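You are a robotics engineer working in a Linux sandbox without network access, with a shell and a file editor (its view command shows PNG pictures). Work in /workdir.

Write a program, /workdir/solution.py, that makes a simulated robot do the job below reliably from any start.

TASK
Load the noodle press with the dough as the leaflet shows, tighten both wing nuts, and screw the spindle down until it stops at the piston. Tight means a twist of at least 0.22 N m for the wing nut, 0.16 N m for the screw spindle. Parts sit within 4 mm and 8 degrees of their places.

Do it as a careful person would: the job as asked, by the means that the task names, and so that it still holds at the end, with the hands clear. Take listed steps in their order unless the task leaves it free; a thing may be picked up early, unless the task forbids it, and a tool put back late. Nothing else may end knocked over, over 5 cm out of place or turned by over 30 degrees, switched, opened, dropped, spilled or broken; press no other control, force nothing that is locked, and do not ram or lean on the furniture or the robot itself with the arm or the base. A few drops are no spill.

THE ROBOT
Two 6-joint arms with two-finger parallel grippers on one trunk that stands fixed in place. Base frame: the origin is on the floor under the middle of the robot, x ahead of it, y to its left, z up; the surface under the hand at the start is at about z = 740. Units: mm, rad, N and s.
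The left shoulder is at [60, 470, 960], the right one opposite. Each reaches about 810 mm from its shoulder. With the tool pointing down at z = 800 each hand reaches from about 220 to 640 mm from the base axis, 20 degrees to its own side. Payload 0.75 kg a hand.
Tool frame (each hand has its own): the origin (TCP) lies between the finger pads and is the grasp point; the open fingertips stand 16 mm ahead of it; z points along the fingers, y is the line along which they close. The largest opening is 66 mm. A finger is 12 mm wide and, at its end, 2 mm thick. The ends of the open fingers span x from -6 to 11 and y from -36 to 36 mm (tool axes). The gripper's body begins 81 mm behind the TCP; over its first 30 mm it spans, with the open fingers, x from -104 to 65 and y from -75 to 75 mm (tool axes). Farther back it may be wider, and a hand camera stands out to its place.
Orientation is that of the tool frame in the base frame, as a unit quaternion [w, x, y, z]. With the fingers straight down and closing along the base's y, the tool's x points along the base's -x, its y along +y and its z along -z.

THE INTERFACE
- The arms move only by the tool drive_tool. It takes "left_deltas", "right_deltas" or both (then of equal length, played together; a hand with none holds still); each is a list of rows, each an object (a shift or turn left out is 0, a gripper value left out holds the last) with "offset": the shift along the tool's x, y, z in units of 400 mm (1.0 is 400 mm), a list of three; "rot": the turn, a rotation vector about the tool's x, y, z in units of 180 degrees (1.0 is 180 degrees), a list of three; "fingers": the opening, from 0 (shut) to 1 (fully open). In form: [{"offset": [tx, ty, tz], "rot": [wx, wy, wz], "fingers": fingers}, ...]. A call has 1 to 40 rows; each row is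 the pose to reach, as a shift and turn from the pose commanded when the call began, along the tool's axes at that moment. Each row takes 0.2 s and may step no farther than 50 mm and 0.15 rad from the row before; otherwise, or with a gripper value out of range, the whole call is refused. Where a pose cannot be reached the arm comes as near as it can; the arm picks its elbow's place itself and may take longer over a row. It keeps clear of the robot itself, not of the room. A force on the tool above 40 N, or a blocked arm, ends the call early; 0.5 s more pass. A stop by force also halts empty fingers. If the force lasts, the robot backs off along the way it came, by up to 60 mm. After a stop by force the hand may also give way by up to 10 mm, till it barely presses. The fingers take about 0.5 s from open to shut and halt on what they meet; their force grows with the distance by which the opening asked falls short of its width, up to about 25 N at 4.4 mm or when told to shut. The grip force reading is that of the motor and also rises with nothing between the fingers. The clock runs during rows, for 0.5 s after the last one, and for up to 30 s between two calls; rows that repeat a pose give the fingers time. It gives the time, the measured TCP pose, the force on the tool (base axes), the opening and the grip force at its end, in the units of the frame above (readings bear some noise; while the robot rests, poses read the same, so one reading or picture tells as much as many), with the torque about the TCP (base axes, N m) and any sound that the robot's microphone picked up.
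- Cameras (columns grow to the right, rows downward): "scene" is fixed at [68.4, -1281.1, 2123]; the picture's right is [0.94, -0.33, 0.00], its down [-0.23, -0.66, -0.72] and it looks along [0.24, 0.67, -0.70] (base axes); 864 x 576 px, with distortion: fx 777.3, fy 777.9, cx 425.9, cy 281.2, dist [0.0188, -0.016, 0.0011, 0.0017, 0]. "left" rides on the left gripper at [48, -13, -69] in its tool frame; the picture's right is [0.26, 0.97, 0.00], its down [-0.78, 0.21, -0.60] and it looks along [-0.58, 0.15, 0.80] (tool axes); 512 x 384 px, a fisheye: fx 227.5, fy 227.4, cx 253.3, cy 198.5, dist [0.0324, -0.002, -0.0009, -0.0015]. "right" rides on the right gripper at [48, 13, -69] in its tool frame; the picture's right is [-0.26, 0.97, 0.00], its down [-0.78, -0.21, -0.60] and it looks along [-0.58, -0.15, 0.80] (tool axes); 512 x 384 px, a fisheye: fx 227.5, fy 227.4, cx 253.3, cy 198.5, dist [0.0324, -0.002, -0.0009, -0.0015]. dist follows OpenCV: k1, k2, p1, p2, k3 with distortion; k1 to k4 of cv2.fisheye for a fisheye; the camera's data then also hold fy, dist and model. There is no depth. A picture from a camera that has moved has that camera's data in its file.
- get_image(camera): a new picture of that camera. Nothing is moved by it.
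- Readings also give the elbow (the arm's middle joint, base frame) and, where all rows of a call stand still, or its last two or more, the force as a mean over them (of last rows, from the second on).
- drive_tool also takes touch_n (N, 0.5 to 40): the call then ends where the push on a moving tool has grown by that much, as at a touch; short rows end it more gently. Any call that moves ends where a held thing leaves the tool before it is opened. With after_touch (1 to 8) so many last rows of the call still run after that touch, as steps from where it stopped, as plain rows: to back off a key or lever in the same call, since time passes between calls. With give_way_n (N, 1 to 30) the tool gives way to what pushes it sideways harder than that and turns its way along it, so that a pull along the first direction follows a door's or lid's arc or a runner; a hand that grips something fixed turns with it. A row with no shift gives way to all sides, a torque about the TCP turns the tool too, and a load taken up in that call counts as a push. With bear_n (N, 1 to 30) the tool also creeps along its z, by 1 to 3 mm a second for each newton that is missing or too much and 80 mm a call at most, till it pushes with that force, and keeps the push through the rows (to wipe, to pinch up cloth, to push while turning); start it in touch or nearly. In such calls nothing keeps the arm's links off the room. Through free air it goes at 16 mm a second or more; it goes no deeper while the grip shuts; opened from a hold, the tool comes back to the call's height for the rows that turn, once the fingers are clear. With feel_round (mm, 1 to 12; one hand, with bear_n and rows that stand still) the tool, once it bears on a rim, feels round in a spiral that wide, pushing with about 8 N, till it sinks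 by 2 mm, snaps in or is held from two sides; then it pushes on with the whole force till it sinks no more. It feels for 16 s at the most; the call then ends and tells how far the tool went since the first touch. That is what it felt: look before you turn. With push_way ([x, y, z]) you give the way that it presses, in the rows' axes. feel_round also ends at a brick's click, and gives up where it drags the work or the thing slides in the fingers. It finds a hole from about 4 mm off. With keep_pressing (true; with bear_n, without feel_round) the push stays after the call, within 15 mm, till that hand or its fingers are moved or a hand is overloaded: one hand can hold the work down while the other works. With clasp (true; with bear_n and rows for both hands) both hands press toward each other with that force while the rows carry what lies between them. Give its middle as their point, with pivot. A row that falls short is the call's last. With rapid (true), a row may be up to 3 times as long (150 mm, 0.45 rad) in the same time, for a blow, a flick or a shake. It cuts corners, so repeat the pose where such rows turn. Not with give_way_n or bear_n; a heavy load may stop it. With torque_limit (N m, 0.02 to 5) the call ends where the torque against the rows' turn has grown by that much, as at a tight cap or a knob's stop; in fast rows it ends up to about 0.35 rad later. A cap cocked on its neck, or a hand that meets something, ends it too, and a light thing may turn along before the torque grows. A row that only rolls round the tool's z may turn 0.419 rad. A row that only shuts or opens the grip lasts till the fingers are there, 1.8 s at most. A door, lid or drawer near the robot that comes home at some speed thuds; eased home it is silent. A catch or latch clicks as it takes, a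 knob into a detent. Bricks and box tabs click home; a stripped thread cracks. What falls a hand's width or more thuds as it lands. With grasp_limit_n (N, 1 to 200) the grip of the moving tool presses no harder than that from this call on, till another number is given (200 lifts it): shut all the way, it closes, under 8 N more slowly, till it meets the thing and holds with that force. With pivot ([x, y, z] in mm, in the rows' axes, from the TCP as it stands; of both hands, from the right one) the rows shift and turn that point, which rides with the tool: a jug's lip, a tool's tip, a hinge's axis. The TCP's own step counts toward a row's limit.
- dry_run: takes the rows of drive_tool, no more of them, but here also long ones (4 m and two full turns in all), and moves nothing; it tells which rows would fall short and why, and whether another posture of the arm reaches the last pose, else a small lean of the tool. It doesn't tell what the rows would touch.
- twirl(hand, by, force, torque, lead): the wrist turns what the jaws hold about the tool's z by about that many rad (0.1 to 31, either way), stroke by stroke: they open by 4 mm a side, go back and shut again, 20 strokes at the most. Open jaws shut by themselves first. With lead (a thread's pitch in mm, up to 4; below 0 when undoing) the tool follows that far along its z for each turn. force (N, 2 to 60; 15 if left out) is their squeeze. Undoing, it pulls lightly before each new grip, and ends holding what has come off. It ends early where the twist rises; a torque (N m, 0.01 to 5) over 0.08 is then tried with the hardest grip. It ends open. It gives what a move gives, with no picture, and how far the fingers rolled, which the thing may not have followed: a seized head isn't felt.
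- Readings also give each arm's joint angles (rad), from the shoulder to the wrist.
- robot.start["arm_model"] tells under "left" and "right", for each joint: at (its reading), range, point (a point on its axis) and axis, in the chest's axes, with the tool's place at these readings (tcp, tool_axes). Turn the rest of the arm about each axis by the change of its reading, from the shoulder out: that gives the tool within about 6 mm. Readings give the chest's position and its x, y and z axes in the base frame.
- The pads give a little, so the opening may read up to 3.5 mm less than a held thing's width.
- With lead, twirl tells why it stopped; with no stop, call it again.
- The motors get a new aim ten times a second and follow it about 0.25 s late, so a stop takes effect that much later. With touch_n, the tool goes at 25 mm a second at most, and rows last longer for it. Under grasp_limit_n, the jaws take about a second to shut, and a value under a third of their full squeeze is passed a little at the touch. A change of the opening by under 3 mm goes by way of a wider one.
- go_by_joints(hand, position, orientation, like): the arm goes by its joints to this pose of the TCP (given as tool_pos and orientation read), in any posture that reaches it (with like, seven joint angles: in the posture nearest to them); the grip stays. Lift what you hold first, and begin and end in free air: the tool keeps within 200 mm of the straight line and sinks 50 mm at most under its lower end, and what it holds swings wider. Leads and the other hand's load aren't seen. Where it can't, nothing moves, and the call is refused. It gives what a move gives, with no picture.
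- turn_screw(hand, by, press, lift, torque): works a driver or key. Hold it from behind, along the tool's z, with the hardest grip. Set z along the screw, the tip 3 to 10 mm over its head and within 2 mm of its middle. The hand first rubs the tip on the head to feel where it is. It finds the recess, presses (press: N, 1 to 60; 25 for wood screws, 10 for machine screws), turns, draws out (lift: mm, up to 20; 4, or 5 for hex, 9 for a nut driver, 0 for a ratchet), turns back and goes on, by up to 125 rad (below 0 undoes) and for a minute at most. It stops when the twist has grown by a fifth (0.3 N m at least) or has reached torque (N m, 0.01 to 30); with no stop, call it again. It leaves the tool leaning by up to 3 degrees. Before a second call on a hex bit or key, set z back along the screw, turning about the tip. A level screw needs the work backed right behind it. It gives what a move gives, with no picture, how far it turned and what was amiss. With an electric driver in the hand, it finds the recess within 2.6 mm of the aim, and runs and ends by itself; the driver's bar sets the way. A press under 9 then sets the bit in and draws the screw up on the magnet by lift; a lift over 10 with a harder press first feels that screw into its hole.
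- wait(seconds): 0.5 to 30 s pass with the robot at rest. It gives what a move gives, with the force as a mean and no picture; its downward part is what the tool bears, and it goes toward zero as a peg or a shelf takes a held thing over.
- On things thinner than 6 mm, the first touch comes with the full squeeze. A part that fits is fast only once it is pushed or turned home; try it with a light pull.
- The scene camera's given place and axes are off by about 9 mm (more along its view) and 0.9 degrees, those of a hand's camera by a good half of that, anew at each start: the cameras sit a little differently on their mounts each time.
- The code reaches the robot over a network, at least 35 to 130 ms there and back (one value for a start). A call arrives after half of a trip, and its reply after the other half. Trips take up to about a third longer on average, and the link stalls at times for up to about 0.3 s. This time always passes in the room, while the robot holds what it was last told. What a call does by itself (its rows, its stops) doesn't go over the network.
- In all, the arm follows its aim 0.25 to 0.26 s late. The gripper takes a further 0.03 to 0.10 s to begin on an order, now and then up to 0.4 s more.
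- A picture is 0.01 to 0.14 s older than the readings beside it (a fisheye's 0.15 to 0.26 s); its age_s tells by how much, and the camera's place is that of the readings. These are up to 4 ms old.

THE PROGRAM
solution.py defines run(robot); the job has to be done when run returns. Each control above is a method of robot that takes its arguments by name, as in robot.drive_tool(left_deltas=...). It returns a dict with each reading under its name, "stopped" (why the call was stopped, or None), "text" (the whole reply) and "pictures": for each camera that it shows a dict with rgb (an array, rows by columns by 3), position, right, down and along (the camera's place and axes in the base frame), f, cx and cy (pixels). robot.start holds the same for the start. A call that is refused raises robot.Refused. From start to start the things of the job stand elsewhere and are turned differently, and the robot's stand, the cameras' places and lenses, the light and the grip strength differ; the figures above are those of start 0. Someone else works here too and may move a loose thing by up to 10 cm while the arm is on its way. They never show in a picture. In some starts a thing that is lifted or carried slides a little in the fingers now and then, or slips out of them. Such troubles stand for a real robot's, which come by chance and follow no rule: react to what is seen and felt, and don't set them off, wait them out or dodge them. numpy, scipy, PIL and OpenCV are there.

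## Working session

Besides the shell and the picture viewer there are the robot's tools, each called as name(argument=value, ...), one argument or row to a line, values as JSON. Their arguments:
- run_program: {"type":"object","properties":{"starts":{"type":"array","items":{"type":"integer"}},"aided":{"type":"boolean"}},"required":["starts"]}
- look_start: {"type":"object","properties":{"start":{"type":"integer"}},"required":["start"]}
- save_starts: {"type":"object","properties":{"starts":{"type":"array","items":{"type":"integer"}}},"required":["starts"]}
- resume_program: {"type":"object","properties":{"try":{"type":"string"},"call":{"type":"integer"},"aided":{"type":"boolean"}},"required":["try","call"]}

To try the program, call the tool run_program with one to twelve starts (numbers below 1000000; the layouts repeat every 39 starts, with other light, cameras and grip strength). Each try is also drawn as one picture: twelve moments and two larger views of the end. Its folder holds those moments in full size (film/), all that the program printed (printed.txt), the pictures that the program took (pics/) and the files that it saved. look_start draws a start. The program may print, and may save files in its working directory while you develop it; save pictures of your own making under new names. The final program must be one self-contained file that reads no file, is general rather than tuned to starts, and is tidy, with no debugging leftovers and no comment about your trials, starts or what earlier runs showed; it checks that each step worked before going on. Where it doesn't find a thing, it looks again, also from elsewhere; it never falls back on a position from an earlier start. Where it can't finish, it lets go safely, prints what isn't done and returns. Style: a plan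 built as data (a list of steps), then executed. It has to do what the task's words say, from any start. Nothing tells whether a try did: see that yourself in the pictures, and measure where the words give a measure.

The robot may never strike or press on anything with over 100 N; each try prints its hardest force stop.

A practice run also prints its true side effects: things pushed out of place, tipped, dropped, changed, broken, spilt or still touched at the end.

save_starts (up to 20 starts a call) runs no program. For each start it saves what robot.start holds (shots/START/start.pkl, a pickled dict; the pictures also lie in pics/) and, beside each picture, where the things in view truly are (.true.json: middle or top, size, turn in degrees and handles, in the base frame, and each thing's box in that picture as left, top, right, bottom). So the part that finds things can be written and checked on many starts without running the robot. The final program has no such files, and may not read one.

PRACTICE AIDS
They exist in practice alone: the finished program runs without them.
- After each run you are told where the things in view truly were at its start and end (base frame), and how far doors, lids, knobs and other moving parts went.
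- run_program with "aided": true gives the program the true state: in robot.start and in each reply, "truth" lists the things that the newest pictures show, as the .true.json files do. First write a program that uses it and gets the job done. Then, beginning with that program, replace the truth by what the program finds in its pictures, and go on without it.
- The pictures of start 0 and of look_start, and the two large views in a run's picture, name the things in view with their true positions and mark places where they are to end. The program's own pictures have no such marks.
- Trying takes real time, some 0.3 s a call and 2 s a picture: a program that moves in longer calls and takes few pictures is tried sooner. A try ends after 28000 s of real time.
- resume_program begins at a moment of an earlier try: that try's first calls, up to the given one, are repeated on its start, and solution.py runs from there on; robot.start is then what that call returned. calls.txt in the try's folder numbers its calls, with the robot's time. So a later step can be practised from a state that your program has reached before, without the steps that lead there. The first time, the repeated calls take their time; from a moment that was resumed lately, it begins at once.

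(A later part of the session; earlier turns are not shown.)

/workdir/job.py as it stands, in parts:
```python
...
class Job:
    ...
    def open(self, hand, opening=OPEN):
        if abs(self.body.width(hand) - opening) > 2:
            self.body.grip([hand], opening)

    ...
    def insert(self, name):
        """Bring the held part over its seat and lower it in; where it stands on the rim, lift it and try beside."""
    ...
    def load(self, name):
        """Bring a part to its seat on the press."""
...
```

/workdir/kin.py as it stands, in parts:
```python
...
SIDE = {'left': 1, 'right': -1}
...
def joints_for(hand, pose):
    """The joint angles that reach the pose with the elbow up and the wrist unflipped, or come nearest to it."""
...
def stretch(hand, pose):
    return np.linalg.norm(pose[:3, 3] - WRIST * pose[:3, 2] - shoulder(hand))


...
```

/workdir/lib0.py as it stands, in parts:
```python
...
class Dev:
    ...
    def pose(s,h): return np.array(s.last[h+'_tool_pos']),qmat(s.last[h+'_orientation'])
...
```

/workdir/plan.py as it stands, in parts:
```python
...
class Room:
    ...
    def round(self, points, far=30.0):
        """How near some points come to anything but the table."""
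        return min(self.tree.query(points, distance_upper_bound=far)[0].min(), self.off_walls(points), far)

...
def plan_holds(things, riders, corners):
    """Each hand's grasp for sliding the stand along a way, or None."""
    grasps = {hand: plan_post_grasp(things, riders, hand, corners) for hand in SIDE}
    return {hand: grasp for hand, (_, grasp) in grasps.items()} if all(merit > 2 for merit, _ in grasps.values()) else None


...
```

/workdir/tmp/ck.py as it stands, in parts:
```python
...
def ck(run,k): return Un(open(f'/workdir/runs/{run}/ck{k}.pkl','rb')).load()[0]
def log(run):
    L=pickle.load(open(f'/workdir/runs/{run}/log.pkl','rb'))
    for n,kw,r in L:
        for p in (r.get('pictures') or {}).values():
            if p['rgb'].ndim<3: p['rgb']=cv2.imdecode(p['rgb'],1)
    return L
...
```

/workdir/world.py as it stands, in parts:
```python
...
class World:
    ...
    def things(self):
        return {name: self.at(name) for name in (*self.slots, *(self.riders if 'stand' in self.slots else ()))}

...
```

```bash
cd /workdir && cat geo.py kin.py est.py
```

```text
import contextlib
import functools
import itertools
import math
from collections import namedtuple

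import numpy as np
import cv2
from scipy.linalg import block_diag
from scipy.spatial.transform import Rotation
from scipy.spatial import ConvexHull, cKDTree
from scipy.ndimage import map_coordinates

X, Y, Z = np.eye(3)
TABLE = 740.0


# ---------------------------------------------------------------- poses

def unit(v):
    v = np.asarray(v, float)
    return v / (np.linalg.norm(v, axis=-1, keepdims=True) + 1e-12)


def turn(vector):
    return Rotation.from_rotvec(vector).as_matrix()


def turn_of(matrix):
    return Rotation.from_matrix(matrix[:3, :3]).as_rotvec()


def frame(place=(0, 0, 0), axes=None):
    pose = np.eye(4)
    pose[:3, 3] = place
    if axes is not None:
        pose[:3, :3] = axes
    return pose


def upright(x, y, z, yaw=0.0):
    return frame((x, y, z), turn(Z * yaw))


def inverse(pose):
    return frame(-pose[:3, :3].T @ pose[:3, 3], pose[:3, :3].T)


def carry(pose, points):
    return np.asarray(points, float) @ pose[:3, :3].T + pose[:3, 3]


def nudge(pose, step):
    """The pose shifted by step[:3] and turned about its origin by step[3:], in the outer axes."""
    return frame(pose[:3, 3] + step[:3], turn(step[3:]) @ pose[:3, :3])


def gap(pose, other):
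    """The step that nudges other to pose."""
    return np.r_[pose[:3, 3] - other[:3, 3], turn_of(pose[:3, :3] @ other[:3, :3].T)]


def yaw_of(pose):
    return math.atan2(pose[1, 0], pose[0, 0])


def wrap(angle, period=2 * math.pi):
    return (angle + period / 2) % period - period / 2


def across(axis):
    u = unit(np.cross(axis, X if abs(axis[0]) < 0.9 else Y))
    return u, np.cross(axis, u)


# ---------------------------------------------------------------- solids

class Tube:
    """A round rod from a to b, with a bore if one is given."""

    def __init__(self, stuff, a, b, radius, bore=0.0, rims=(0, 1), count=None):
        self.stuff, self.a, self.b = stuff, np.array(a, float), np.array(b, float)
        self.radius, self.bore, self.rims = radius, bore, rims
        self.length = np.linalg.norm(self.b - self.a)
        self.axis = (self.b - self.a) / self.length
        self.round, self.long = count or (int(np.clip(2.5 * radius, 16, 60)), int(np.clip(self.length / 3.5, 2, 20)))

    def hit(self, eye, rays):
        start = eye - self.a
        height, climb = start @ self.axis, rays @ self.axis
        climb = np.where(np.abs(climb) < 1e-9, 1e-9, climb)
        ends = -height / climb, (self.length - height) / climb
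        flat = start - height * self.axis
        a, b = np.maximum(1 - climb ** 2, 1e-12), rays @ flat

        def span(radius):
            square = b * b - a * (flat @ flat - radius * radius)
            root = np.sqrt(np.maximum(square, 0))
            return np.where(square > 0, (-b - root) / a, np.inf), np.where(square > 0, (-b + root) / a, -np.inf)

        near, far = span(self.radius)
        near, far = np.maximum(near, np.minimum(*ends)), np.minimum(far, np.maximum(*ends))
        if self.bore:
            enter, leave = span(self.bore)
            near = np.where((near > enter) & (near < leave), leave, near)
        return np.where((near < far) & (near > 0), near, np.inf)

    def outline(self, eye):
        u, v = across(self.axis)
        angles = np.arange(self.round)[:, None] * 2 * math.pi / self.round
        out, along = np.cos(angles) * u + np.sin(angles) * v, np.cos(angles) * v - np.sin(angles) * u
        points, ways = [], []
        for rim in self.rims:
            for radius in (self.radius, self.bore):
                if radius:
                    points.append((self.a, self.b)[rim] + radius * out)
                    ways.append(along)
        flat = eye - self.a
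        flat = flat - (flat @ self.axis) * self.axis
        cosine = min(self.radius / (np.linalg.norm(flat) + 1e-9), 1.0)
        steps = (np.arange(self.long)[:, None] + 0.5) / self.long * self.length * self.axis
        for sign in (-1, 1):
            side = cosine * unit(flat) + sign * math.sqrt(1 - cosine ** 2) * np.cross(self.axis, unit(flat))
            points.append(self.a + steps + self.radius * side)
            ways.append(np.tile(self.axis, (self.long, 1)))
        return np.vstack(points), np.vstack(ways)


class Ball:
    def __init__(self, stuff, centre, radius, count=24):
        self.stuff, self.centre, self.radius, self.count = stuff, np.array(centre, float), radius, count

    def hit(self, eye, rays):
        start = eye - self.centre
        b = rays @ start
        square = b * b - start @ start + self.radius ** 2
        near = -b - np.sqrt(np.maximum(square, 0))
        return np.where((square > 0) & (near > 0), near, np.inf)

    def outline(self, eye):
        distance = np.linalg.norm(eye - self.centre)
        axis, sine = (eye - self.centre) / distance, min(self.radius / distance, 1.0)
        u = unit(np.cross(axis, [0.3, 0.9, 0.01]))
        v = np.cross(axis, u)
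        angles = np.arange(self.count)[:, None] * 2 * math.pi / max(self.count, 1)
        out = np.cos(angles) * u + np.sin(angles) * v
        return self.centre + self.radius * (sine * axis + math.sqrt(1 - sine ** 2) * out), np.cross(axis, out)


class Hull:
    """The convex hull of some corners; lines are the (corner, corner, samples) that show as edges."""

    def __init__(self, stuff, corners, lines=()):
        self.stuff, self.corners = stuff, np.array(corners, float)
        self.faces = np.unique(np.round(ConvexHull(self.corners).equations, 6), axis=0)
        points, ways = [np.zeros((0, 3))], [np.zeros((0, 3))]
        for i, j, count in lines:
            a, b = self.corners[i], self.corners[j]
            points.append(a + (np.arange(count)[:, None] + 0.5) / count * (b - a))
            ways.append(np.tile(unit(b - a), (count, 1)))
        self.points, self.ways = np.vstack(points), np.vstack(ways)

    def hit(self, eye, rays):
        height, climb = self.faces[:, :3] @ eye + self.faces[:, 3], rays @ self.faces[:, :3].T
        reach = -height / np.where(np.abs(climb) < 1e-9, 1e-9, climb)
        near = np.where(climb < 0, reach, -np.inf).max(axis=1)
        far = np.where(climb >= 0, reach, np.inf).min(axis=1)
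        return np.where((near < far) & (near > 0), near, np.inf)

    def outline(self, eye):
        return self.points, self.ways


def box(stuff, low, high, counts=(0, 0, 0)):
    corners = [[(low, high)[k >> axis & 1][axis] for axis in range(3)] for k in range(8)]
    lines = [(k, k | 1 << axis, counts[axis]) for axis in range(3) for k in range(8) if counts[axis] and not k >> axis & 1]
    return Hull(stuff, corners, lines)


def cast(scene, eye, rays):
    """Depth and stuff of what each ray meets first; scene is a list of (solids, pose)."""
    depth, stuff = np.full(len(rays), np.inf), np.zeros(len(rays), int)
    for solids, pose in scene:
        own_eye, own_rays = carry(inverse(pose), eye), rays @ pose[:3, :3]
        for solid in solids:
            reach = solid.hit(own_eye, own_rays)
            stuff = np.where(reach < depth, solid.stuff, stuff)
            depth = np.minimum(depth, reach)
    return depth, stuff


NOTHING, IRON, POST, STEEL, BRASS, DOUGH, WOOD, FINGER, SHINE = range(9)


# ---------------------------------------------------------------- pictures

class Picture:
    """A camera's picture with its lens; all geometry here is in the camera's own frame."""

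    def __init__(self, shot):
        self.rgb = np.asarray(shot['rgb'])
        self.focus, self.middle = np.array([shot['f'], shot.get('fy', shot['f'])]), np.array([shot['cx'], shot['cy']])
        self.lens, self.fisheye = np.array(shot.get('dist', np.zeros(5)), float), shot.get('model') == 'fisheye'
        axes = Rotation.from_matrix(np.column_stack([shot['right'], shot['down'], shot['along']])).as_matrix()
        self.told = frame(shot['position'], axes)
        self.colour = cv2.GaussianBlur(self.rgb.astype(np.float32), (0, 0), 0.6)
        self.height, self.width = self.rgb.shape[:2]

    def pixels(self, points):
        points = np.atleast_2d(points)
        k = self.lens
        if self.fisheye:
            side = np.hypot(points[:, 0], points[:, 1]) + 1e-9
            angle = np.arctan2(side, points[:, 2])
            s = np.minimum(angle, 1.6) ** 2
            flat = points[:, :2] * (angle * (1 + s * (k[0] + s * (k[1] + s * (k[2] + s * k[3])))) / side)[:, None]
        else:
            x, y = (points[:, :2] / np.maximum(points[:, 2:], 1e-6)).T
            s = np.minimum(x * x + y * y, 2.0)
            grow = 1 + s * (k[0] + s * (k[1] + s * k[4]))
            flat = np.column_stack([x * grow + 2 * k[2] * x * y + k[3] * (s + 2 * x * x),
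                                    y * grow + 2 * k[3] * x * y + k[2] * (s + 2 * y * y)])
        return flat * self.focus + self.middle

    def rays(self, pixels):
        pixels = np.atleast_2d(pixels).astype(float)
        flat = (pixels - self.middle) / self.focus
        if not self.fisheye:
            for _ in range(4):
                flat = flat + (pixels - self.pixels(np.column_stack([flat, np.ones(len(flat))]))) / self.focus
            return unit(np.column_stack([flat, np.ones(len(flat))]))
        bent = np.linalg.norm(flat, axis=1) + 1e-9
        angle, k = bent, self.lens
        for _ in range(4):
            s = angle ** 2
            angle = bent / (1 + s * (k[0] + s * (k[1] + s * (k[2] + s * k[3]))))
        return np.column_stack([flat * (np.sin(angle) / bent)[:, None], np.cos(angle)])

    def inside(self, pixels, margin=3):
        good = np.all((pixels > margin) & (pixels < [self.width - 1 - margin, self.height - 1 - margin]), axis=-1)
        if self.fisheye:
            good &= np.linalg.norm(pixels - self.middle, axis=-1) < 250 - margin
        return good

    def sample(self, pixels):
        flat = pixels.reshape(-1, 2).T[::-1]
        planes = [map_coordinates(self.colour[:, :, c], flat, order=1, mode='nearest') for c in range(3)]
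        return np.stack(planes, axis=-1).reshape(pixels.shape[:-1] + (3,))


def outline_of(solids, eye):
    parts = [solid.outline(eye) for solid in solids]
    return np.vstack([p[0] for p in parts]), np.vstack([p[1] for p in parts])


class Edges:
    """The visible edge points of a model at a pose, with what lies on either side of each."""

    def __init__(self, picture, solids, pose, others=()):
        points, ways = outline_of(solids, inverse(pose)[:3, 3])
        seen = carry(pose, points)
        pixels = picture.pixels(seen)
        along = picture.pixels(seen + 0.05 * ways @ pose[:3, :3].T) - pixels
        index = np.flatnonzero(picture.inside(pixels) & (seen[:, 2] > 0))
        points, seen, pixels, along = points[index], seen[index], pixels[index], unit(along[index])
        normals = np.column_stack([-along[:, 1], along[:, 0]])
        scene, distance = [(solids, pose)] + list(others), np.linalg.norm(seen, axis=1)
        probes = np.vstack([pixels + s * normals for s in (-1.5, -0.15, 0.15, 1.5)])
        depth, stuff = (a.reshape(4, -1) for a in cast(scene, np.zeros(3), picture.rays(probes)))
        near = np.minimum(depth, distance + 400)
        visible = np.maximum(near[1], near[2]) > distance - 0.6
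        kink = np.abs(near[0] + near[3] - 2 * distance) > 0.7 * 1.5 * distance / picture.focus[0]
        keep = visible & ((kink & (stuff[0] != DOUGH)) | (stuff[0] != stuff[3]))
        self.index, self.points, self.pixels, self.normals = index[keep], points[keep], pixels[keep], normals[keep]
        self.behind, self.ahead = stuff[0, keep], stuff[3, keep]
        self.step = (np.abs(near[1] - near[2]) > 2)[keep]


GREY = np.array([0.3, 0.5, 0.2])
YELLOW = np.array([0.6, 0.4, -1.0])
RED = np.array([1.2, -0.8, -0.4])


def contrast_rule(behind, ahead):
    """The colour change expected across an edge from one stuff to another; zero where it may be any."""
    if behind == ahead:
        return np.zeros(3)
    for stuff, colour in ((FINGER, -GREY), (BRASS, YELLOW), (WOOD, RED), (DOUGH, GREY), (SHINE, GREY), (IRON, -GREY)):
        if stuff in (behind, ahead):
            if stuff == IRON and POST in (behind, ahead):
                break
            return colour if stuff == ahead else -colour
    return np.zeros(3)


RULES = np.array([[contrast_rule(a, b) for b in range(9)] for a in range(9)])


def edge_scores(picture, edges, offsets):
    """How much each place along each edge point's normal looks like that edge, from 0 toward 1."""
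    along = edges.normals[:, None, ::-1] * [1, -1]
    line = edges.pixels[:, None] + offsets[None, :, None] * edges.normals[:, None]
    wide = np.concatenate([line[:, :1] - np.array([1.0, 0.5])[:, None] * edges.normals[:, None], line,
                           line[:, -1:] + np.array([0.5, 1.0])[:, None] * edges.normals[:, None]], axis=1)
    colours = sum(picture.sample(wide + k * along) for k in (-1, 0, 1)) / 3
    change = colours[:, 4:] - colours[:, :-4]
    rule = RULES[edges.behind, edges.ahead]
    score = np.where(rule.any(axis=1)[:, None], np.einsum('nsc,nc->ns', change, rule),
                     np.linalg.norm(change, axis=2) / math.sqrt(3))
    level = (colours[:, 2:-2] @ GREY).mean(axis=1, keepdims=True)
    return np.maximum(score, 0) / (0.1 * level + 6) * picture.inside(line, 1)


def match(picture, edges, reach):
    """For each edge point the shift along its normal to the edge in the picture, and how sure that is."""
    offsets = np.arange(-math.ceil(reach) - 0.5, math.ceil(reach) + 0.6, 0.5)
    score = edge_scores(picture, edges, offsets)
    before, here, after = score[:, :-2], score[:, 1:-1], score[:, 2:]
    merit = np.where((here >= before) & (here > after), here / (1 + here), 0) * np.exp(-(offsets[1:-1] / reach) ** 2)
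    rows, best = np.arange(len(score)), merit.argmax(axis=1)
    a, b, c = before[rows, best], here[rows, best], after[rows, best]
    shift = offsets[1:-1][best] + 0.25 * (a - c) / np.minimum(a - 2 * b + c, -1e-9) * (merit[rows, best] > 0)
    return shift, np.where(merit[rows, best] > 0, b * b / (0.25 + b * b), 0)


def fit(picture, solids, pose, spread, others=(), reaches=(6, 4, 3, 2, 2), anchor=None):
    """Refine a model's pose in the camera's frame to the picture's edges.

    spread is a 6 x k matrix whose columns are the steps (as for nudge) that the pose may be off from the anchor,
    one standard deviation each. Gives the pose, the share of edge points that agree, and their information matrix.
    """
    anchor = pose if anchor is None else anchor
    state = np.linalg.lstsq(spread, gap(pose, anchor), rcond=None)[0]
    share, information = 0.0, np.zeros((6, 6))
    for reach in reaches:
        pose = nudge(anchor, spread @ state)
        edges = Edges(picture, solids, pose, others)
        if len(edges.points) < 8:
            return pose, 0.0, np.zeros((6, 6))
        shift, sure = match(picture, edges, reach)
        slope = slopes(picture, edges, pose)
        lever, step = slope @ spread, np.zeros(len(state))
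        for width in (reach, reach / 2, max(reach / 3, 0.7), max(reach / 4, 0.6)):
            weight = sure / (1 + ((shift - lever @ step) / width) ** 2) ** 2 / 1.5 ** 2
            step = np.linalg.solve(lever.T * weight @ lever + np.eye(len(state)), lever.T * weight @ shift - state)
        state = state + step
        share = float(np.mean(sure * (np.abs(shift - lever @ step) < 1.0)))
        information = slope.T * weight @ slope
    return nudge(anchor, spread @ state), share, information


def slopes(picture, edges, pose):
    """How far each edge point moves along its normal, in pixels, for a nudge of the pose."""
    seen = carry(pose, edges.points)
    shift = np.column_stack([np.sum((picture.pixels(seen + 0.01 * axis) - edges.pixels) * edges.normals, axis=1)
                             for axis in (X, Y, Z)]) / 0.01
    return np.hstack([shift, np.cross(seen - pose[:3, 3], shift)])


def search(picture, solids, pose, steps, others=()):
    """Of the pose nudged by each of the steps, the one whose edges agree best with the picture, and how well."""
    edges = Edges(picture, solids, pose, others)
    if len(edges.points) < 8:
        return pose, 0.0
    pick = np.linspace(0, len(edges.points) - 1, min(len(edges.points), 220)).astype(int)
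    arms = edges.points[pick] @ pose[:3, :3].T
    turned = np.einsum('kij,nj->kni', Rotation.from_rotvec(steps[:, 3:]).as_matrix(), arms)
    pixels = picture.pixels((turned + (pose[:3, 3] + steps[:, :3])[:, None]).reshape(-1, 3)).reshape(len(steps), -1, 2)
    good = picture.inside(pixels)
    cols, rows = (np.clip(np.rint(pixels[..., k]).astype(int), 0, n - 1) for k, n in enumerate((picture.width, picture.height)))
    soft = cv2.GaussianBlur(picture.colour, (0, 0), 1.2)
    level = 0.1 * soft @ GREY + 6
    slope_x, slope_y = (cv2.Sobel(soft, cv2.CV_32F, *way) / (2.5 * level[..., None]) for way in ((1, 0), (0, 1)))
    normals, rule = edges.normals[pick].astype(np.float32), RULES[edges.behind, edges.ahead][pick]
    change = slope_x[rows, cols] * normals[:, :1] + slope_y[rows, cols] * normals[:, 1:]
    score = np.where(rule.any(axis=1), np.einsum('knc,nc->kn', change, rule), 0.6 * np.linalg.norm(change, axis=2) / math.sqrt(3))
    merit = np.mean(good * score / (1 + np.abs(score)), axis=1)
    return nudge(pose, steps[merit.argmax()]), float(merit.max())


def lattice(*ranges):
    """All sums of one step from each range; a range is (six-vector, how far either way, how many values)."""
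    steps = np.zeros((1, 6))
    for way, far, count in ranges:
        steps = (steps[:, None] + np.linspace(-far, far, count)[:, None] * way).reshape(-1, 6)
    return steps


def shift_of(way):
    return np.r_[way, 0, 0, 0]


def spin_of(axis):
    return np.r_[0, 0, 0, axis]


def hunt(picture, solids, pose, spread, others=(), budget=9000):
    """Search three standard deviations round a pose, along the ways that show most in the picture; then fit."""
    edges = Edges(picture, solids, pose, others)
    if len(edges.points) < 12:
        return pose, 0.0, np.zeros((6, 6))
    _, sizes, ways = np.linalg.svd(slopes(picture, edges, pose) @ spread / math.sqrt(len(edges.points)), full_matrices=False)
    halves, best = np.floor(2.0 * sizes + 0.3), pose
    while halves.any():
        used = halves.copy()
        while np.prod(2 * used + 1) > budget:
            used = np.floor(used * 0.9)
        steps = lattice(*[(spread @ way, 1.5 * half / size, int(2 * count + 1))
                          for way, size, half, count in zip(ways, sizes, halves, used) if count])
        best, _ = search(picture, solids, best, steps, others)
        halves = np.where(used < halves, np.ceil(halves / (used + 1)), 0) if np.any(used < halves) else 0 * halves
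    return fit(picture, solids, best, 3 * spread, others, (4, 3, 2, 2), pose)
from geo import *


# ---------------------------------------------------------------- arms

SIDE = {'left': 1, 'right': -1}
UPPER, FORE, WRIST, CROOK = math.hypot(300, 60), 300.0, 200.0, math.atan2(60, 300)
DOWNWARD = np.diag([-1.0, 1.0, -1.0])


def shoulder(hand):
    return np.array([60.0, 470.0 * SIDE[hand], 960.0])


def about_y(angle):
    c, s = math.cos(angle), math.sin(angle)
    return np.array([[c, 0, s], [0, 1, 0], [-s, 0, c]])


def about_z(angle):
    c, s = math.cos(angle), math.sin(angle)
    return np.array([[c, -s, 0], [s, c, 0], [0, 0, 1]])


def chain(hand, q):
    """The tool's pose at six joint angles, and a point on each joint's axis with that axis."""
    side, base = SIDE[hand], shoulder(hand)
    swing = about_z(-side * q[0])
    elbow = base + UPPER * (swing @ about_y(q[1] + CROOK))[:, 2]
    fore = swing @ about_y(q[1] + q[2])
    wrist = elbow + FORE * fore[:, 2]
    rolled = fore @ about_z(-side * q[3])
    tool = rolled @ about_y(q[4]) @ about_z(-side * q[5])
    points = np.array([base, base, elbow, wrist, wrist, wrist])
    axes = np.array([-side * Z, swing[:, 1], swing[:, 1], -side * fore[:, 2], rolled[:, 1], -side * tool[:, 2]])
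    return frame(wrist + WRIST * tool[:, 2], tool), points, axes


def joints_for(hand, pose):
    """The joint angles that reach the pose with the elbow up and the wrist unflipped, or come nearest to it."""
    side = SIDE[hand]
    reach = pose[:3, 3] - WRIST * pose[:3, 2] - shoulder(hand)
    span = np.linalg.norm(reach)
    heading, slope = math.atan2(reach[1], reach[0]), math.acos(reach[2] / span)
    span = min(max(span, 60.0), UPPER + FORE - 0.5)
    upper = slope - math.acos((UPPER ** 2 + span ** 2 - FORE ** 2) / (2 * UPPER * span))
    fore = upper + math.acos((span ** 2 - UPPER ** 2 - FORE ** 2) / (2 * UPPER * FORE))
    rest = (about_z(heading) @ about_y(fore)).T @ pose[:3, :3]
    return np.array([-side * heading, upper - CROOK, fore - upper + CROOK, -side * math.atan2(rest[1, 2], rest[0, 2]),
                     math.acos(np.clip(rest[2, 2], -1, 1)), -side * math.atan2(rest[2, 1], -rest[2, 0])])


def stretch(hand, pose):
    return np.linalg.norm(pose[:3, 3] - WRIST * pose[:3, 2] - shoulder(hand))


def bearing(hand, place):
    way = np.asarray(place)[:2] - shoulder(hand)[:2]
    return math.atan2(way[1], way[0])


def pointing(place, yaw, lean=0.0, toward=None):
    """Fingers down with the tool's -x along yaw, then leant so that they point toward that heading."""
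    toward = yaw if toward is None else toward
    return frame(place, turn(lean * np.array([math.sin(toward), -math.cos(toward), 0])) @ about_z(yaw) @ DOWNWARD)


def read_pose(reply, hand):
    w, x, y, z = reply[hand + '_orientation']
    return frame(reply[hand + '_tool_pos'], Rotation.from_quat([x, y, z, w]).as_matrix())


def read_joints(reply, hand):
    return np.array(reply[hand + '_joint angles'])[[0, 1, 3, 4, 5, 6]]


def within_reach(hand, pose, far=590.0):
    """The pose, leant about the TCP just as much as the arm needs to reach it."""
    toward = bearing(hand, pose[:3, 3])
    step = np.r_[0, 0, 0, 0.03 * math.sin(toward), -0.03 * math.cos(toward), 0]
    for _ in range(45):
        if stretch(hand, pose) <= far:
            break
        pose = nudge(pose, step)
    return pose
from geo import *
from kin import *


# ---------------------------------------------------------------- what is where

OFFSET_DOUBT = np.radians([1.5, 0.8, 0.8, 4.0, 1.5, 4.0])
MOUNT_DOUBT = np.array([0.6, 0.6, 1.0, 0.004, 0.004, 0.004])
VIEW_DOUBT = np.array([0.45, 0.45, 0.45, 0.003, 0.003, 0.003])


class View:
    """A hand camera's picture with the arm's readings at that moment."""

    def __init__(self, hand, picture, joints, reading, width):
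        self.hand, self.picture, self.joints, self.reading, self.width = hand, picture, joints, reading, width


class Estimate:
    """Least squares over all sightings for each arm's joint offsets and camera mount, and for the poses of things."""

    def __init__(self, mounts):
        self.anchors, self.sightings = [], []
        self.state, self.prior, self.covariance = np.zeros(0), np.zeros(0), np.zeros((0, 0))
        self.offset_slot = {hand: self.add(None, OFFSET_DOUBT) for hand in SIDE}
        self.mount_slot = {hand: self.add(mounts[hand], MOUNT_DOUBT) for hand in SIDE}

    def add(self, anchor, doubt, spare=None):
        """Take in six more unknowns and give their slot, which is the spare one if no sighting rests on that."""
        if spare is None or any(slot == spare for _, slot, _, _ in self.sightings):
            spare = len(self.anchors)
            self.anchors.append(None)
            self.state, self.prior = np.pad(self.state, (0, 6)), np.pad(self.prior, (0, 6))
            self.covariance = np.pad(self.covariance, (0, 6))
        own = slice(6 * spare, 6 * spare + 6)
        self.anchors[spare], self.prior[own], self.covariance[own, own] = anchor, 1 / np.square(doubt), np.diag(np.square(doubt))
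        return spare

    def pose(self, slot):
        return nudge(self.anchors[slot], self.state.reshape(-1, 6)[slot])

    def offsets(self, hand):
        return self.state.reshape(-1, 6)[self.offset_slot[hand]]

    def mount(self, hand):
        return self.pose(self.mount_slot[hand])

    def tool(self, hand, joints, reading):
        """The true pose of a tool at these readings."""
        return chain(hand, joints + self.offsets(hand))[0] @ inverse(chain(hand, joints)[0]) @ reading

    def camera(self, view):
        return self.tool(view.hand, view.joints, view.reading) @ self.mount(view.hand)

    def linear(self, view, slot):
        """A thing's pose as a view should show it, its slopes to the unknowns, which those are, and the view's own noise."""
        tool = self.tool(view.hand, view.joints, view.reading)
        camera, pose = tool @ self.mount(view.hand), self.pose(slot)
        _, points, axes = chain(view.hand, view.joints + self.offsets(view.hand))

        def shifts(ways):
            return np.hstack([ways, np.zeros((3, 3))])

        def spins(ways, about):
            return np.hstack([np.cross(ways, pose[:3, 3] - about), ways])

        own = tool[:3, :3].T
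        back = block_diag(camera[:3, :3].T, camera[:3, :3].T)
        slope = back @ np.vstack([-spins(axes, points), -shifts(own), -spins(own, camera[:3, 3]), np.eye(6)]).T
        noise = back @ np.vstack([shifts(own), spins(own, tool[:3, 3])]).T * VIEW_DOUBT
        slots = np.array([self.offset_slot[view.hand], self.mount_slot[view.hand], slot])
        return inverse(camera) @ pose, slope, (6 * slots[:, None] + np.arange(6)).ravel(), noise @ noise.T

    def expect(self, view, slot):
        """A thing's pose as a view should show it, and the spread of that (as for fit)."""
        pose, slope, index, noise = self.linear(view, slot)
        return pose, np.linalg.cholesky(slope @ self.covariance[np.ix_(index, index)] @ slope.T + noise)

    def note(self, view, slot, seen, information):
        self.sightings.append((View(view.hand, None, view.joints, view.reading, view.width), slot, seen, information))
        self.solve()

    def solve(self):
        for _ in range(2):
            normal, pull = np.diag(self.prior), -self.prior * self.state
            for view, slot, seen, information in self.sightings:
                pose, slope, index, noise = self.linear(view, slot)
                miss = gap(seen, pose)
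                weight = information @ np.linalg.inv(np.eye(6) + noise @ information)
                if view is not self.sightings[-1][0]:
                    weight = weight / max(1.0, math.sqrt(abs(miss @ weight @ miss) / 12))
                normal[np.ix_(index, index)] += slope.T @ weight @ slope
                pull[index] += slope.T @ weight @ miss
            self.covariance = np.linalg.inv(normal)
            self.state = self.state + self.covariance @ pull
```

```bash
cd /workdir && cat parts.py find.py; cat mkd.sh; cat tmp/ck.py; grep -n "STEP 13" -A60 runs/033_start0/trace.txt | cut -c1-260 | head -60
```

```text
from geo import *
from kin import *


# ---------------------------------------------------------------- shapes, each with its origin under its middle

STUD_SPACING, LEDGE, RING_TOP, SHOULDER, STUD_TOP = 58.0, 83.0, 97.1, 181.0, 208.0


def stand_shape():
    solids = [Tube(IRON, (0, 0, LEDGE), (0, 0, RING_TOP), 39.56, 27.77, rims=(1,), count=(60, 3)),
              Tube(IRON, (0, 0, 77.7), (0, 0, LEDGE), 39.56, 21.5, count=(60, 2))]
    for k in (-1, 1):
        y = k * STUD_SPACING
        solids += [Tube(POST, (0, y, 94.6), (0, y, SHOULDER), 6.95, rims=(1,), count=(16, 16)),
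                   Tube(STEEL, (0, y, SHOULDER), (0, y, STUD_TOP), 3.6, rims=(1,), count=(12, 8)),
                   box(IRON, (-10.5, k * 36, 82.2), (10.5, k * 67.3, 94.6), (4, 6, 2))]
    for k in range(3):
        out = turn(Z * k * 2 * math.pi / 3) @ X
        knee = out * 59.9 + Z * 74.7
        solids += [Ball(IRON, out * 96.7 + Z * 6.8, 14.5), Ball(IRON, knee, 7.1, 0),
                   Tube(IRON, out * 36 + Z * 84.3, knee, 7.1, rims=(), count=(8, 5)),
                   Tube(IRON, knee, out * 96.7 + Z * 13.9, 7.1, rims=(), count=(8, 18))]
    return solids


def bar_shape():
    solids = [Tube(BRASS, (0, 0, 0), (0, 0, 20), 12.35, 7.1, rims=(1,), count=(32, 2))]
    for k in (-1, 1):
        solids += [Tube(BRASS, (k * STUD_SPACING, 0, 0), (k * STUD_SPACING, 0, 14), 12.86, 4.84, count=(32, 2)),
                   box(BRASS, (k * 7.2, -12.86, 0), (k * 52, 12.86, 14), (14, 0, 0))]
    return solids


def nut_shape(top):
    solids = [Tube(top, (0, 0, 10.8), (0, 0, 11), 7.7, 4.3, rims=(1,), count=(28, 0)),
              Tube(STEEL, (0, 0, 1), (0, 0, 10.8), 7.7, 4.3, rims=(), count=(8, 0)),
              Tube(STEEL, (0, 0, 0), (0, 0, 1), 10.0, 4.3, rims=(0,), count=(28, 0))]
    outline = ((8, 0), (19.7, 15.2), (15.8, 22.7), (12.3, 22.7), (11.4, 21), (7.6, 12.3))
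    lines = [(face + k, face + k + 1, count) for face in (0, 6) for k, count in enumerate((4, 2, 0, 0, 5))]
    for k in (-1, 1):
        solids += [Hull(STEEL, [(k * x, y, z) for y in (-1.85, 1.85) for x, z in outline], lines),
                   box(top, (k * 12.3, -1.85, 22.7), (k * 15.8, 1.85, 23), (2, 2, 0))]
    return solids


def spindle_shape():
    return [Tube(STEEL, (0, 0, 0), (0, 0, 68), 6.0, rims=(0,), count=(16, 16)),
            Tube(STEEL, (0, 0, 68), (0, 0, 89.6), 9.2, rims=(1,), count=(30, 5)),
            *(Tube(WOOD, (k * 9, 0, 81), (k * 50, 0, 81), 6.4, rims=(1,), count=(16, 20)) for k in (-1, 1))]


def fingers_shape(width):
    solids = []
    for k in (-1, 1):
        corners = [(-0.9, -0.14, 15.3), (9.05, -0.14, 15.3), (-0.9, 1.36, 15.3), (9.05, 1.36, 15.3),
                   (-23.1, 6, -45), (21.55, 6, -45), (-23.1, 22, -45), (21.55, 27.4, -45)]
        inner = width / 2
        solids += [Hull(FINGER, [(x, k * (inner + y), z) for x, y, z in corners], [(0, 1, 8), (0, 4, 30), (3, 7, 30), (1, 3, 1)]),
                   Tube(FINGER, (17.6, k * (inner + 7.1), -50.3), (17.6, k * (inner + 25.4), -50.3), 10.25, count=(40, 10)),
                   box(FINGER, (-22, k * (inner + 8), -85), (22, k * (inner + 24), -52))]
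    return solids


SHAPES = {
    'stand': stand_shape(),
    'disc': [Tube(BRASS, (0, 0, 0), (0, 0, 4), 26.5, count=(60, 2))],
    'barrel': [Tube(BRASS, (0, 0, 0), (0, 0, 69.8), 26.8, 24.95, count=(60, 16))],
    'dough': [Tube(DOUGH, (0, 0, 0), (0, 0, 41), 22.1, count=(50, 12))],
    'piston': [Tube(BRASS, (0, 0, 0), (0, 0, 7), 24.1, count=(60, 2)),
               Tube(BRASS, (0, 0, 7), (0, 0, 42.9), 8.9, rims=(1,), count=(24, 10))],
    'bar': bar_shape(),
    'nut': nut_shape(SHINE),
    'spindle': spindle_shape(),
    'block': [box(WOOD, (-60.3, -35.3, 0), (60.3, 35.3, 22), (20, 12, 3))],
    'saucer': [Tube(SHINE, (0, 0, 0), (0, 0, 10), 51.5, rims=(1,), count=(60, 0))],
    'leaflet': [Hull(DOUGH, [(x, y, z) for y in (-210, 210) for x, z in ((-96.5, 0), (75, 265), (-94, 0))],
                     [(0, 3, 60), (0, 1, 30), (3, 4, 30)])],
}
IN_SHADE = {**SHAPES, 'nut': nut_shape(STEEL)}
MARKS = {**SHAPES, 'nut': nut_shape(SHINE)[:2] + nut_shape(SHINE)[3:],
         'leaflet': [box(SHINE, (-96.5, -210, 0), (-60, 210, 4)),
                               *(box(DOUGH, (-96.5, k * 180, 0), (-70, k * 210, 4)) for k in (-1, 1))]}


def kind_of(name):
    return name.split()[0]


def skin(solids, pitch=5.0):
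    """Points all over the surface of some solids."""
    points = []
    for solid in solids:
        if isinstance(solid, Tube):
            u, v = across(solid.axis)
            angles = np.linspace(0, 2 * math.pi, max(8, int(2 * math.pi * solid.radius / pitch)), endpoint=False)[:, None]
            ring = solid.radius * (np.cos(angles) * u + np.sin(angles) * v)
            points += [ring + centre for centre in np.linspace(solid.a, solid.b, int(solid.length / pitch) + 2)]
        elif isinstance(solid, Ball):
            points.append(solid.centre + solid.radius * unit(lattice(*[(shift_of(way), 1, 4) for way in (X, Y, Z)])[:, :3]))
        else:
            points += [np.linspace(a, b, int(np.linalg.norm(a - b) / pitch) + 2)
                       for a, b in itertools.combinations(solid.corners, 2)]
    points = np.vstack(points)
    return points[np.unique(np.round(points / (0.4 * pitch)), axis=0, return_index=True)[1]]


SKINS = {kind: skin(solids) for kind, solids in SHAPES.items()}
STANDING = frame(Z * TABLE)
RESTS = {
    'stand': [(upright(0, 0, TABLE, k * 2 * math.pi / 3 - 1), 2 * math.pi / 3) for k in range(3)],
    'leaflet': [(upright(0, 0, TABLE, -0.6), 1.2)],
    'block': [(STANDING, math.pi)],
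    'saucer': [(STANDING, 0)],
    'disc': [(frame(Z * (TABLE + 40)), 0)],
    'barrel': [(STANDING, 0)],
    'dough': [(STANDING, 0)],
    'piston': [(STANDING, 0)],
    'bar': [(STANDING, math.pi)],
    'nut': [(STANDING, math.pi)],
    'spindle': [(STANDING, math.pi)],
}
from geo import *
from kin import *
from est import *
from parts import *


# ---------------------------------------------------------------- finding things

CELL, LAYER = 4.0, 10.0
GRID_X, GRID_Y, GRID_Z = np.arange(160, 980, CELL), np.arange(-680, 680, CELL), TABLE + np.arange(5, 100, LAYER)
GRID = np.stack(np.meshgrid(GRID_X, GRID_Y, [0.0], indexing='ij'), axis=-1)[:, :, 0]


def find_mount(picture, told, width):
    """Where a hand's camera truly sits in the tool's frame, from the outline of the open fingers."""
    fingers = fingers_shape(width)
    grid = lattice((shift_of(X), 18, 25), (shift_of(Y), 18, 25), (shift_of(Z), 2.5, 3))
    found = [search(picture, fingers, nudge(told, shift_of(Z * depth)), grid) for depth in np.linspace(-28, 28, 9)]
    fits = [fit(picture, fingers, pose, np.diag([5, 5, 5, 0.005, 0.005, 0.005]), (), (8, 6, 4, 3, 2, 2), told)
            for pose, _ in sorted(found, key=lambda f: -f[1])[:3]]
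    return inverse(max(fits, key=lambda f: f[1])[0])


def unhidden(picture, scene):
    """Which pixels show neither a thing of the scene nor the lens's rim."""
    pixels = np.stack(np.meshgrid(np.arange(1.5, picture.width, 4), np.arange(1.5, picture.height, 4)), axis=-1)
    depth, _ = cast(scene, np.zeros(3), picture.rays(pixels.reshape(-1, 2)))
    clear = np.isinf(depth).reshape(pixels.shape[:2]) & picture.inside(pixels, 0)
    return cv2.resize(cv2.erode(clear.astype(np.uint8), np.ones((3, 3))), (picture.width, picture.height),
                      interpolation=cv2.INTER_NEAREST) > 0


def shown_at(picture, camera, clear, height):
    """The cells of the grid that a picture shows at that height, and the rows and columns of their pixels."""
    cells = np.nonzero(np.linalg.norm(GRID[..., :2] - camera[:2, 3], axis=-1) < 480)
    pixels = picture.pixels(carry(inverse(camera), GRID[cells] + Z * height))
    cols, rows = np.rint(np.clip(pixels, 0, [picture.width - 1, picture.height - 1])).astype(int).T
    shown = picture.inside(pixels) & clear[rows, cols]
    return (cells[0][shown], cells[1][shown]), (rows[shown], cols[shown])


def likeness(picture, camera, clear):
    """For each stuff, how much each pixel looks like it rather than like the table."""
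    cells, pixels = shown_at(picture, camera, clear, TABLE)
    shade = np.log(picture.colour + 8)
    middle = shade[pixels][(np.abs(GRID[cells][:, :2] - [480, 0]) < [170, 480]).all(axis=1)]
    ratio = shade - np.median(middle if len(middle) > 50 else shade[clear], axis=0)
    plain = (clear & (np.abs(ratio @ GREY) < 0.4) & (np.abs(ratio @ YELLOW) < 0.12)).astype(np.float32)
    ratio -= cv2.blur(ratio * plain[..., None], (71, 71)) / (cv2.blur(plain, (71, 71))[..., None] + 0.03)
    speck = np.abs((shade - np.log(cv2.medianBlur(picture.rgb, 25) + 8.0)) @ GREY)
    dark, white, yellow, red, speck = (np.clip(value, 0, 1) for value in (
        ratio @ GREY / -0.45, ratio @ GREY / 0.3, (ratio @ YELLOW - 0.1) / 0.35,
        (ratio[..., 0] - ratio[..., 1] - 0.25) / 0.15, speck / 0.25))
    steel = speck * (1 - yellow)
    return {IRON: dark * (1 - yellow), POST: steel, STEEL: steel, SHINE: np.maximum(steel, white * (1 - yellow)),
            BRASS: np.maximum(yellow * (1 - red), 0.5 * white), DOUGH: white * (1 - yellow), WOOD: red}


def likely_poses(sights, kind, rest, period, allowed, most):
    """The likeliest poses of a thing that rests so and looks the same when turned by period.

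    sights holds (picture, camera, unhidden pixels, likeness); each level slice of the thing is matched
    against what all pictures together show at that height.
    """
    slices = {}
    for solid in MARKS[kind]:
        points = carry(rest, skin([solid], 3.0))
        for height in GRID_Z:
            cut = points[np.abs(points[:, 2] - height) <= LAYER / 2]
            if len(cut) > 5:
                slices.setdefault((height, solid.stuff), []).append(cut)
    reach = max(np.linalg.norm(cut[:, :2], axis=1).max() for cuts in slices.values() for cut in cuts)
    half, yaws = int(reach / CELL) + 8, np.arange(0, period + 1e-6, min(15 / reach, 0.5))
    scores = np.zeros((len(yaws),) + GRID.shape[:2], np.float32)
    for (height, stuff), cuts in slices.items():
        total, count = np.zeros(GRID.shape[:2], np.float32), np.full(GRID.shape[:2], 0.5, np.float32)
        for picture, camera, clear, like in sights:
            cells, pixels = shown_at(picture, camera, clear, height)
            total[cells] += like[stuff][pixels]
            count[cells] += 1
        for score, yaw in zip(scores, yaws):
            shape = np.zeros((2 * half + 1, 2 * half + 1), np.float32)
            for cut in cuts:
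                corners = np.rint(cut @ about_z(yaw).T / CELL)[:, [1, 0]].astype(np.int32) + half
                cv2.fillConvexPoly(shape, cv2.convexHull(np.ascontiguousarray(corners)), 1)
            margin = cv2.dilate(shape, np.ones((9, 9))) - cv2.dilate(shape, np.ones((3, 3)))
            score += cv2.filter2D(total / count, -1, shape / shape.sum() - margin / margin.sum()) / len(slices)
    best, found, apart = np.where(allowed, scores.max(axis=0), -1), [], max(5, half // 5)
    for _ in range(most):
        i, j = np.unravel_index(best.argmax(), best.shape)
        found.append((upright(GRID_X[i], GRID_Y[j], 0, yaws[scores[:, i, j].argmax()]) @ rest, best[i, j]))
        best[max(i - apart, 0):i + apart + 1, max(j - apart, 0):j + apart + 1] = -1
    return found


def table_edge(sights, behind):
    """The x of the table's front edge: the last strong, long, straight edge that lies before the given x."""
    steps = []
    for picture, camera, clear, _ in sights:
        cells, pixels = shown_at(picture, camera, clear, TABLE)
        laid = np.full(GRID.shape, np.nan)
        laid[cells] = np.log(picture.colour[pixels] + 8)
        steps.append(np.minimum(np.linalg.norm(laid[2:] - laid[:-2], axis=-1), 0.25)[:, np.abs(GRID_Y) < 450])
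    steps = np.hstack(steps)
    profile = np.nansum(steps, axis=1) / (np.isfinite(steps).sum(axis=1) + 20)
    profile = (profile - np.roll(profile, -4))[GRID_X[1:-1] < behind]
    return GRID_X[1:-1][np.flatnonzero(profile >= 0.75 * profile.max())[-1]]
#!/bin/bash
cd /workdir; ./mk.sh geo.py kin.py est.py parts.py arm.py find.py world.py plan.py job.py "$@" && python3 -c "import ast,sys;ast.parse(open('solution.py').read())"
"""load a dev checkpoint offline"""
import sys,pickle; sys.path.insert(0,'/workdir')
import job as J
from job import *
import geo,kin,est,parts,arm,find,world,plan
np.set_printoptions(precision=1, suppress=True, linewidth=220)
DEG=np.array([1,1,1,57.3,57.3,57.3])
class Un(pickle.Unpickler):
    def persistent_load(s,n): return None if n=='SPY' else getattr(J,n)
def ck(run,k): return Un(open(f'/workdir/runs/{run}/ck{k}.pkl','rb')).load()[0]
def log(run):
    L=pickle.load(open(f'/workdir/runs/{run}/log.pkl','rb'))
    for n,kw,r in L:
        for p in (r.get('pictures') or {}).values():
            if p['rgb'].ndim<3: p['rgb']=cv2.imdecode(p['rgb'],1)
    return L
def views(run):
    out=[]; last=None
    for n,kw,r in log(run):
        if 'left_tool_pos' in r: last=r
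        if n=='get_image':
            h=kw['camera']; v=View(h,Picture(r['pictures'][h]),read_joints(last,h),read_pose(last,h),last[h+'_grip_width']); v.truth=r.get('truth'); out.append(v)
    return out
373:#456 t879 STEP 13 slide the press back to its place
374-#462 t892   sight stand p92 0.80 [391.9 -85.3] 12.1 d [-0.2  1. ] 
375-#465 t899   sight stand p93 0.85 [391.2 -85.6] 12.8 d [-0.7 -0.4] 
376-#467 t902   grip [(13.4, 24.8), (13.5, 25.2)] F [[-3.2, 5.5, 2.2], [-5.9, -4.2, 3.0]]
377-#470 t909 STOPPED stopped in row 3 (left hand): the force on the tool passed its limit at 40 N (the readings are from after the stop); the commanded pose is now the measured one
378-#474 t914 RECOVER stopped in row 3 (left hand): the force on the tool passed its limit at 40 N (the readings are from after the stop); the commanded pose is now the measured one
379-#480 t930   sight stand p94 0.03 [391.2 -85.6] 12.8 d [0. 0.] 
380-#480 t930   sight stand p94 0.05 [391.2 -85.6] 12.8 d [0. 0.] 
381-#481 t932 RECOVER the stand is not where it was
```

```bash
cd /workdir && ls runs/033_start0 runs/033_start21; grep -n "STEP 5" -A14 runs/033_start0/trace.txt | cut -c1-220; grep -n "STEP 13" -A20 runs/033_start21/trace.txt | cut -c1-220; tail -5 runs/033_start0/calls.txt 2>/dev/null
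```

```text
runs/033_start0:
ck0.pkl
ck1.pkl
ck10.pkl
ck11.pkl
ck12.pkl
ck13.pkl
ck2.pkl
ck3.pkl
ck4.pkl
ck5.pkl
ck6.pkl
ck7.pkl
ck8.pkl
ck9.pkl
pics
printed.txt
solution.py
trace.txt

runs/033_start21:
ck0.pkl
ck1.pkl
ck10.pkl
ck11.pkl
ck12.pkl
ck13.pkl
ck14.pkl
ck15.pkl
ck2.pkl
ck3.pkl
ck4.pkl
ck5.pkl
ck6.pkl
ck7.pkl
ck8.pkl
ck9.pkl
log.pkl
pics
printed.txt
solution.py
trace.txt
129:#109 t214 STEP 5 slide the press within reach for screwing
130-#109 t214  spot [(array([513.2,  15.6]), 0), (array([393.2, -84.4]), 14)] []
131-#114 t228   sight stand p42 0.74 [513.9  15.7] -0.4 d [0.7 0.2] 
132-#117 t235   sight stand p43 0.80 [513.5  17.7] 0.4 d [-0.4  1.9] 
133-#119 t239   grip [(13.5, 25.5), (13.7, 24.9)] F [[-0.6, 1.8, 2.4], [-8.1, -5.8, 2.9]]
134-#126 t250   sight stand p44 0.72 [394.4 -82.8] 12.0 d [0.7 1.1] 
135-#127 t250   sight stand p45 0.83 [394.3 -83.1] 12.4 d [-0.1 -0.3] 
136-#127 t250 STEP 6 lay the bridge bar on the posts
137-#127 t250  plan bar right merit 11.8 lean 0 side 0 yaw 90
138-#131 t261   sight bar p46 0.80 [ 426.8 -389.2] 44.4 d [0.1 1.8] TRUE [435.0, -387.0] z0.0 yaw45.0 tilt0
139-#132 t265   alight hop30 [-0.2  0.3  0.3  0.  -0.1 -0.1] F [0.5, 0.8, 2.5]
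140-#133 t265   sight bar p47 0.74 [ 426.5 -388.8] 44.6 d [-0.3  0.4] TRUE [435.0, -387.0] z0.0 yaw45.0 tilt0
141-#134 t266   grip [(23.8, 25.5)] F [[0.8, -0.9, 4.8]]
142-#136 t268   held bar p48 0.72 0.74 0.74  d [-0.3  0.8  0.1  0.   0.   0.2]  tilt 1.0 TRUE [432.0, -388.0] z30.0 yaw44.0 tilt1
143-#138 t273   held bar p49 0.68 0.68 0.68  d [-0.2  0.9  0.1  0.  -0.   0.2]  tilt 0.4 TRUE [400.0, -79.0] z230.0 yaw102.0 tilt1
369:#459 t916 STEP 13 slide the press back to its place
370-#465 t929   sight stand p91 0.74 [369.  -88.8] 1.7 d [-0.8  0.9] 
371-#468 t935   sight stand p92 0.85 [369.2 -88.7] 2.7 d [0.2 0.1] 
372-#470 t939   grip [(13.6, 33.4), (13.5, 32.8)] F [[-3.5, 5.2, 2.1], [-5.6, -4.6, 4.3]]
373-#478 t950   sight stand p93 0.76 [420.7 -30. ] 1.2 d [-0.1 -0.6] 
374-#479 t950   sight stand p94 0.79 [420.7 -30.2] 1.9 d [-0.  -0.2] 
375-#479 t950 STEP 14 take the hands clear
```

```bash
cd /workdir && cat > tmp/s1.py <<'E'
import sys; sys.path.insert(0,'tmp')
from ck import *
for run in ('033_start0','033_start21'):
    j=ck(run,13); w=j.world; th=w.things(); home=j.estimate.pose(j.home)
    corners=[th['stand'],home]
    g=plan_holds(th,w.riders,corners)
    for h in SIDE:
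        for c in corners:
            p=c@g[h]; q=joints_for(h,p)
            print(run,h,c[:2,3],'stretch %.0f'%stretch(h,p),'q',np.round(q,2),'z',p[:3,2].round(2))
E
python3 tmp/s1.py; cat tmp/c.py | head -30
```

```text
033_start0 left [392.  -86.2] stretch 462 q [0.7 0.7 1.6 1.7 0.9 0.9] z [-0.1 -0.9 -0.3]
033_start0 left [513.9  15.7] stretch 564 q [0.4 1.  0.9 1.3 1.4 1.2] z [-0.3 -0.9 -0.3]
033_start0 right [392.  -86.2] stretch 429 q [0.3 0.6 1.8 1.4 1.3 0.8] z [-0.3  0.9 -0.3]
033_start0 right [513.9  15.7] stretch 525 q [0.5 0.9 1.2 1.4 1.1 1.1] z [-0.1  0.9 -0.3]
033_start21 left [369.7 -89.6] stretch 496 q [0.8 0.7 1.4 1.2 0.9 1.3] z [-0.2 -0.8 -0.6]
033_start21 left [420.1 -28.6] stretch 504 q [0.6 0.7 1.4 1.1 1.1 1.2] z [-0.3 -0.8 -0.6]
033_start21 right [369.7 -89.6] stretch 414 q [0.3 0.6 1.8 1.3 1.3 0.7] z [-0.4  0.9 -0.3]
033_start21 right [420.1 -28.6] stretch 474 q [0.4 0.8 1.5 1.4 1.3 0.9] z [-0.3  0.9 -0.3]
import sys; sys.path.insert(0,'/workdir/tmp')
from lag import *
run,h,t0,t1=sys.argv[1],sys.argv[2],float(sys.argv[3]),float(sys.argv[4])
for c in seqs(run)[h]:
    Q=c['Q']
    if t0<=c['t']<=t1: print(f"{c['t']:.0f}",len(Q),np.round(Q[-1],2)*10,'move',(Q[-1]-Q[0])*1000,'err',(c['q']-Q[-1])*1000,c['F'],c['ff'],c['stop'] or '')
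```

```bash
cd /workdir && cat > tmp/s2.py <<'E'
import sys; sys.path.insert(0,'tmp')
from ck import *
L=pickle.load(open('runs/033_start21/log.pkl','rb'))
for a,b in ((0,140),(468,480)):
  for k,(n,kw,r) in enumerate(L):
    if a<=k<b and 'left_deltas' in kw and 'right_deltas' in kw:
        print(k,len(kw['left_deltas']),r['time'],[(np.array(r[h+'_tool_pos']),r[h+'_force'],r[h+'_wrist_torque']) for h in SIDE])
E
python3 tmp/s2.py
```

```text
114 2 233.7 [(array([441.7,  38. , 905. ]), [-3.4, 3.5, 1.6], [0.07, -0.03, -0.12]), (array([423.1, -95.9, 869.1]), [-4.8, -4.0, 2.2], [0.13, 0.18, -0.02])]
115 10 236.3 [(array([403.4, -18.7, 904.5]), [-4.6, 4.3, -2.3], [0.0, 0.03, -0.15]), (array([ 377.7, -150.4,  870.1]), [7.5, 8.2, -9.8], [-0.07, -0.02, 0.08])]
116 3 237.6 [(array([402.8, -21.1, 903.8]), [9.4, -7.5, -6.8], [0.05, -0.03, -0.19]), (array([ 378.9, -154.3,  870.2]), [-7.8, 3.1, -2.5], [-0.03, -0.15, -0.16])]
117 3 238.8 [(array([402.1, -23. , 903.3]), [8.8, -6.9, -6.5], [0.1, 0.01, -0.2]), (array([ 380.9, -156.5,  870. ]), [-8.9, 0.4, -1.3], [-0.03, -0.28, -0.15])]
118 4 240.3 [(array([402.5, -23.1, 903. ]), [-0.3, 3.6, 4.2], [0.17, 0.07, 0.1]), (array([ 381.2, -156.7,  869.8]), [-10.7, -2.4, 7.4], [-0.24, 0.05, -0.01])]
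119 2 241.7 [(array([400.5, -25.6, 901.7]), [0.4, -0.2, 1.6], [0.06, 0.05, -0.01]), (array([ 391.6, -163.1,  868.4]), [-4.5, -0.8, 1.5], [0.0, 0.04, 0.03])]
120 5 243.3 [(array([408.6,   9.9, 931.2]), [5.6, -4.6, -2.3], [0.0, 0.03, 0.12]), (array([ 409.6, -200.6,  884.9]), [-0.9, 1.0, -4.0], [0.0, -0.1, -0.07])]
470 2 938.8 [(array([391.3, -18.9, 902.2]), [-3.5, 5.2, 2.1], [-0.02, -0.15, -0.1]), (array([ 375.1, -156.2,  870.5]), [-5.6, -4.6, 4.3], [-0.16, 0.03, 0.05])]
471 10 941.4 [(array([431.1,  34.5, 903.3]), [-10.0, 4.0, -2.0], [-0.15, -0.17, 0.17]), (array([ 420. , -102.3,  869.9]), [-10.7, -10.4, 1.2], [-0.03, -0.23, -0.07])]
472 3 942.7 [(array([439.7,  37.6, 904.3]), [-12.1, 5.5, -2.6], [-0.15, -0.36, 0.22]), (array([423.4, -97.7, 869.8]), [7.5, 1.1, -7.9], [-0.04, 0.07, 0.15])]
473 3 943.9 [(array([439.2,  36.9, 904.6]), [-14.8, 6.5, -1.3], [-0.02, -0.45, 0.12]), (array([423.1, -97.3, 869.9]), [8.8, 1.9, -6.9], [0.04, 0.1, 0.18])]
474 3 945.2 [(array([440.5,  36.7, 905.1]), [-15.9, 7.2, -2.4], [-0.15, -0.37, 0.18]), (array([422.9, -97.3, 870. ]), [8.8, 2.6, -8.0], [-0.03, 0.08, 0.19])]
475 4 946.7 [(array([440.8,  36.7, 905. ]), [-15.3, 9.2, 4.1], [0.04, -0.24, 0.13]), (array([423.1, -97.2, 870.1]), [-2.5, -5.7, 5.1], [-0.17, 0.03, -0.12])]
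476 2 947.9 [(array([454.8,  44.7, 903.2]), [-7.6, 4.4, 1.5], [0.08, 0.0, 0.1]), (array([416.6, -91.1, 869.1]), [-0.2, -0.4, 1.8], [0.02, 0.08, 0.09])]
477 5 949.5 [(array([470.9,  76. , 931.7]), [-1.4, 0.2, -2.7], [-0.09, -0.06, 0.08]), (array([ 426.6, -132.5,  884.7]), [5.0, 2.8, -2.9], [0.0, -0.12, -0.07])]
```

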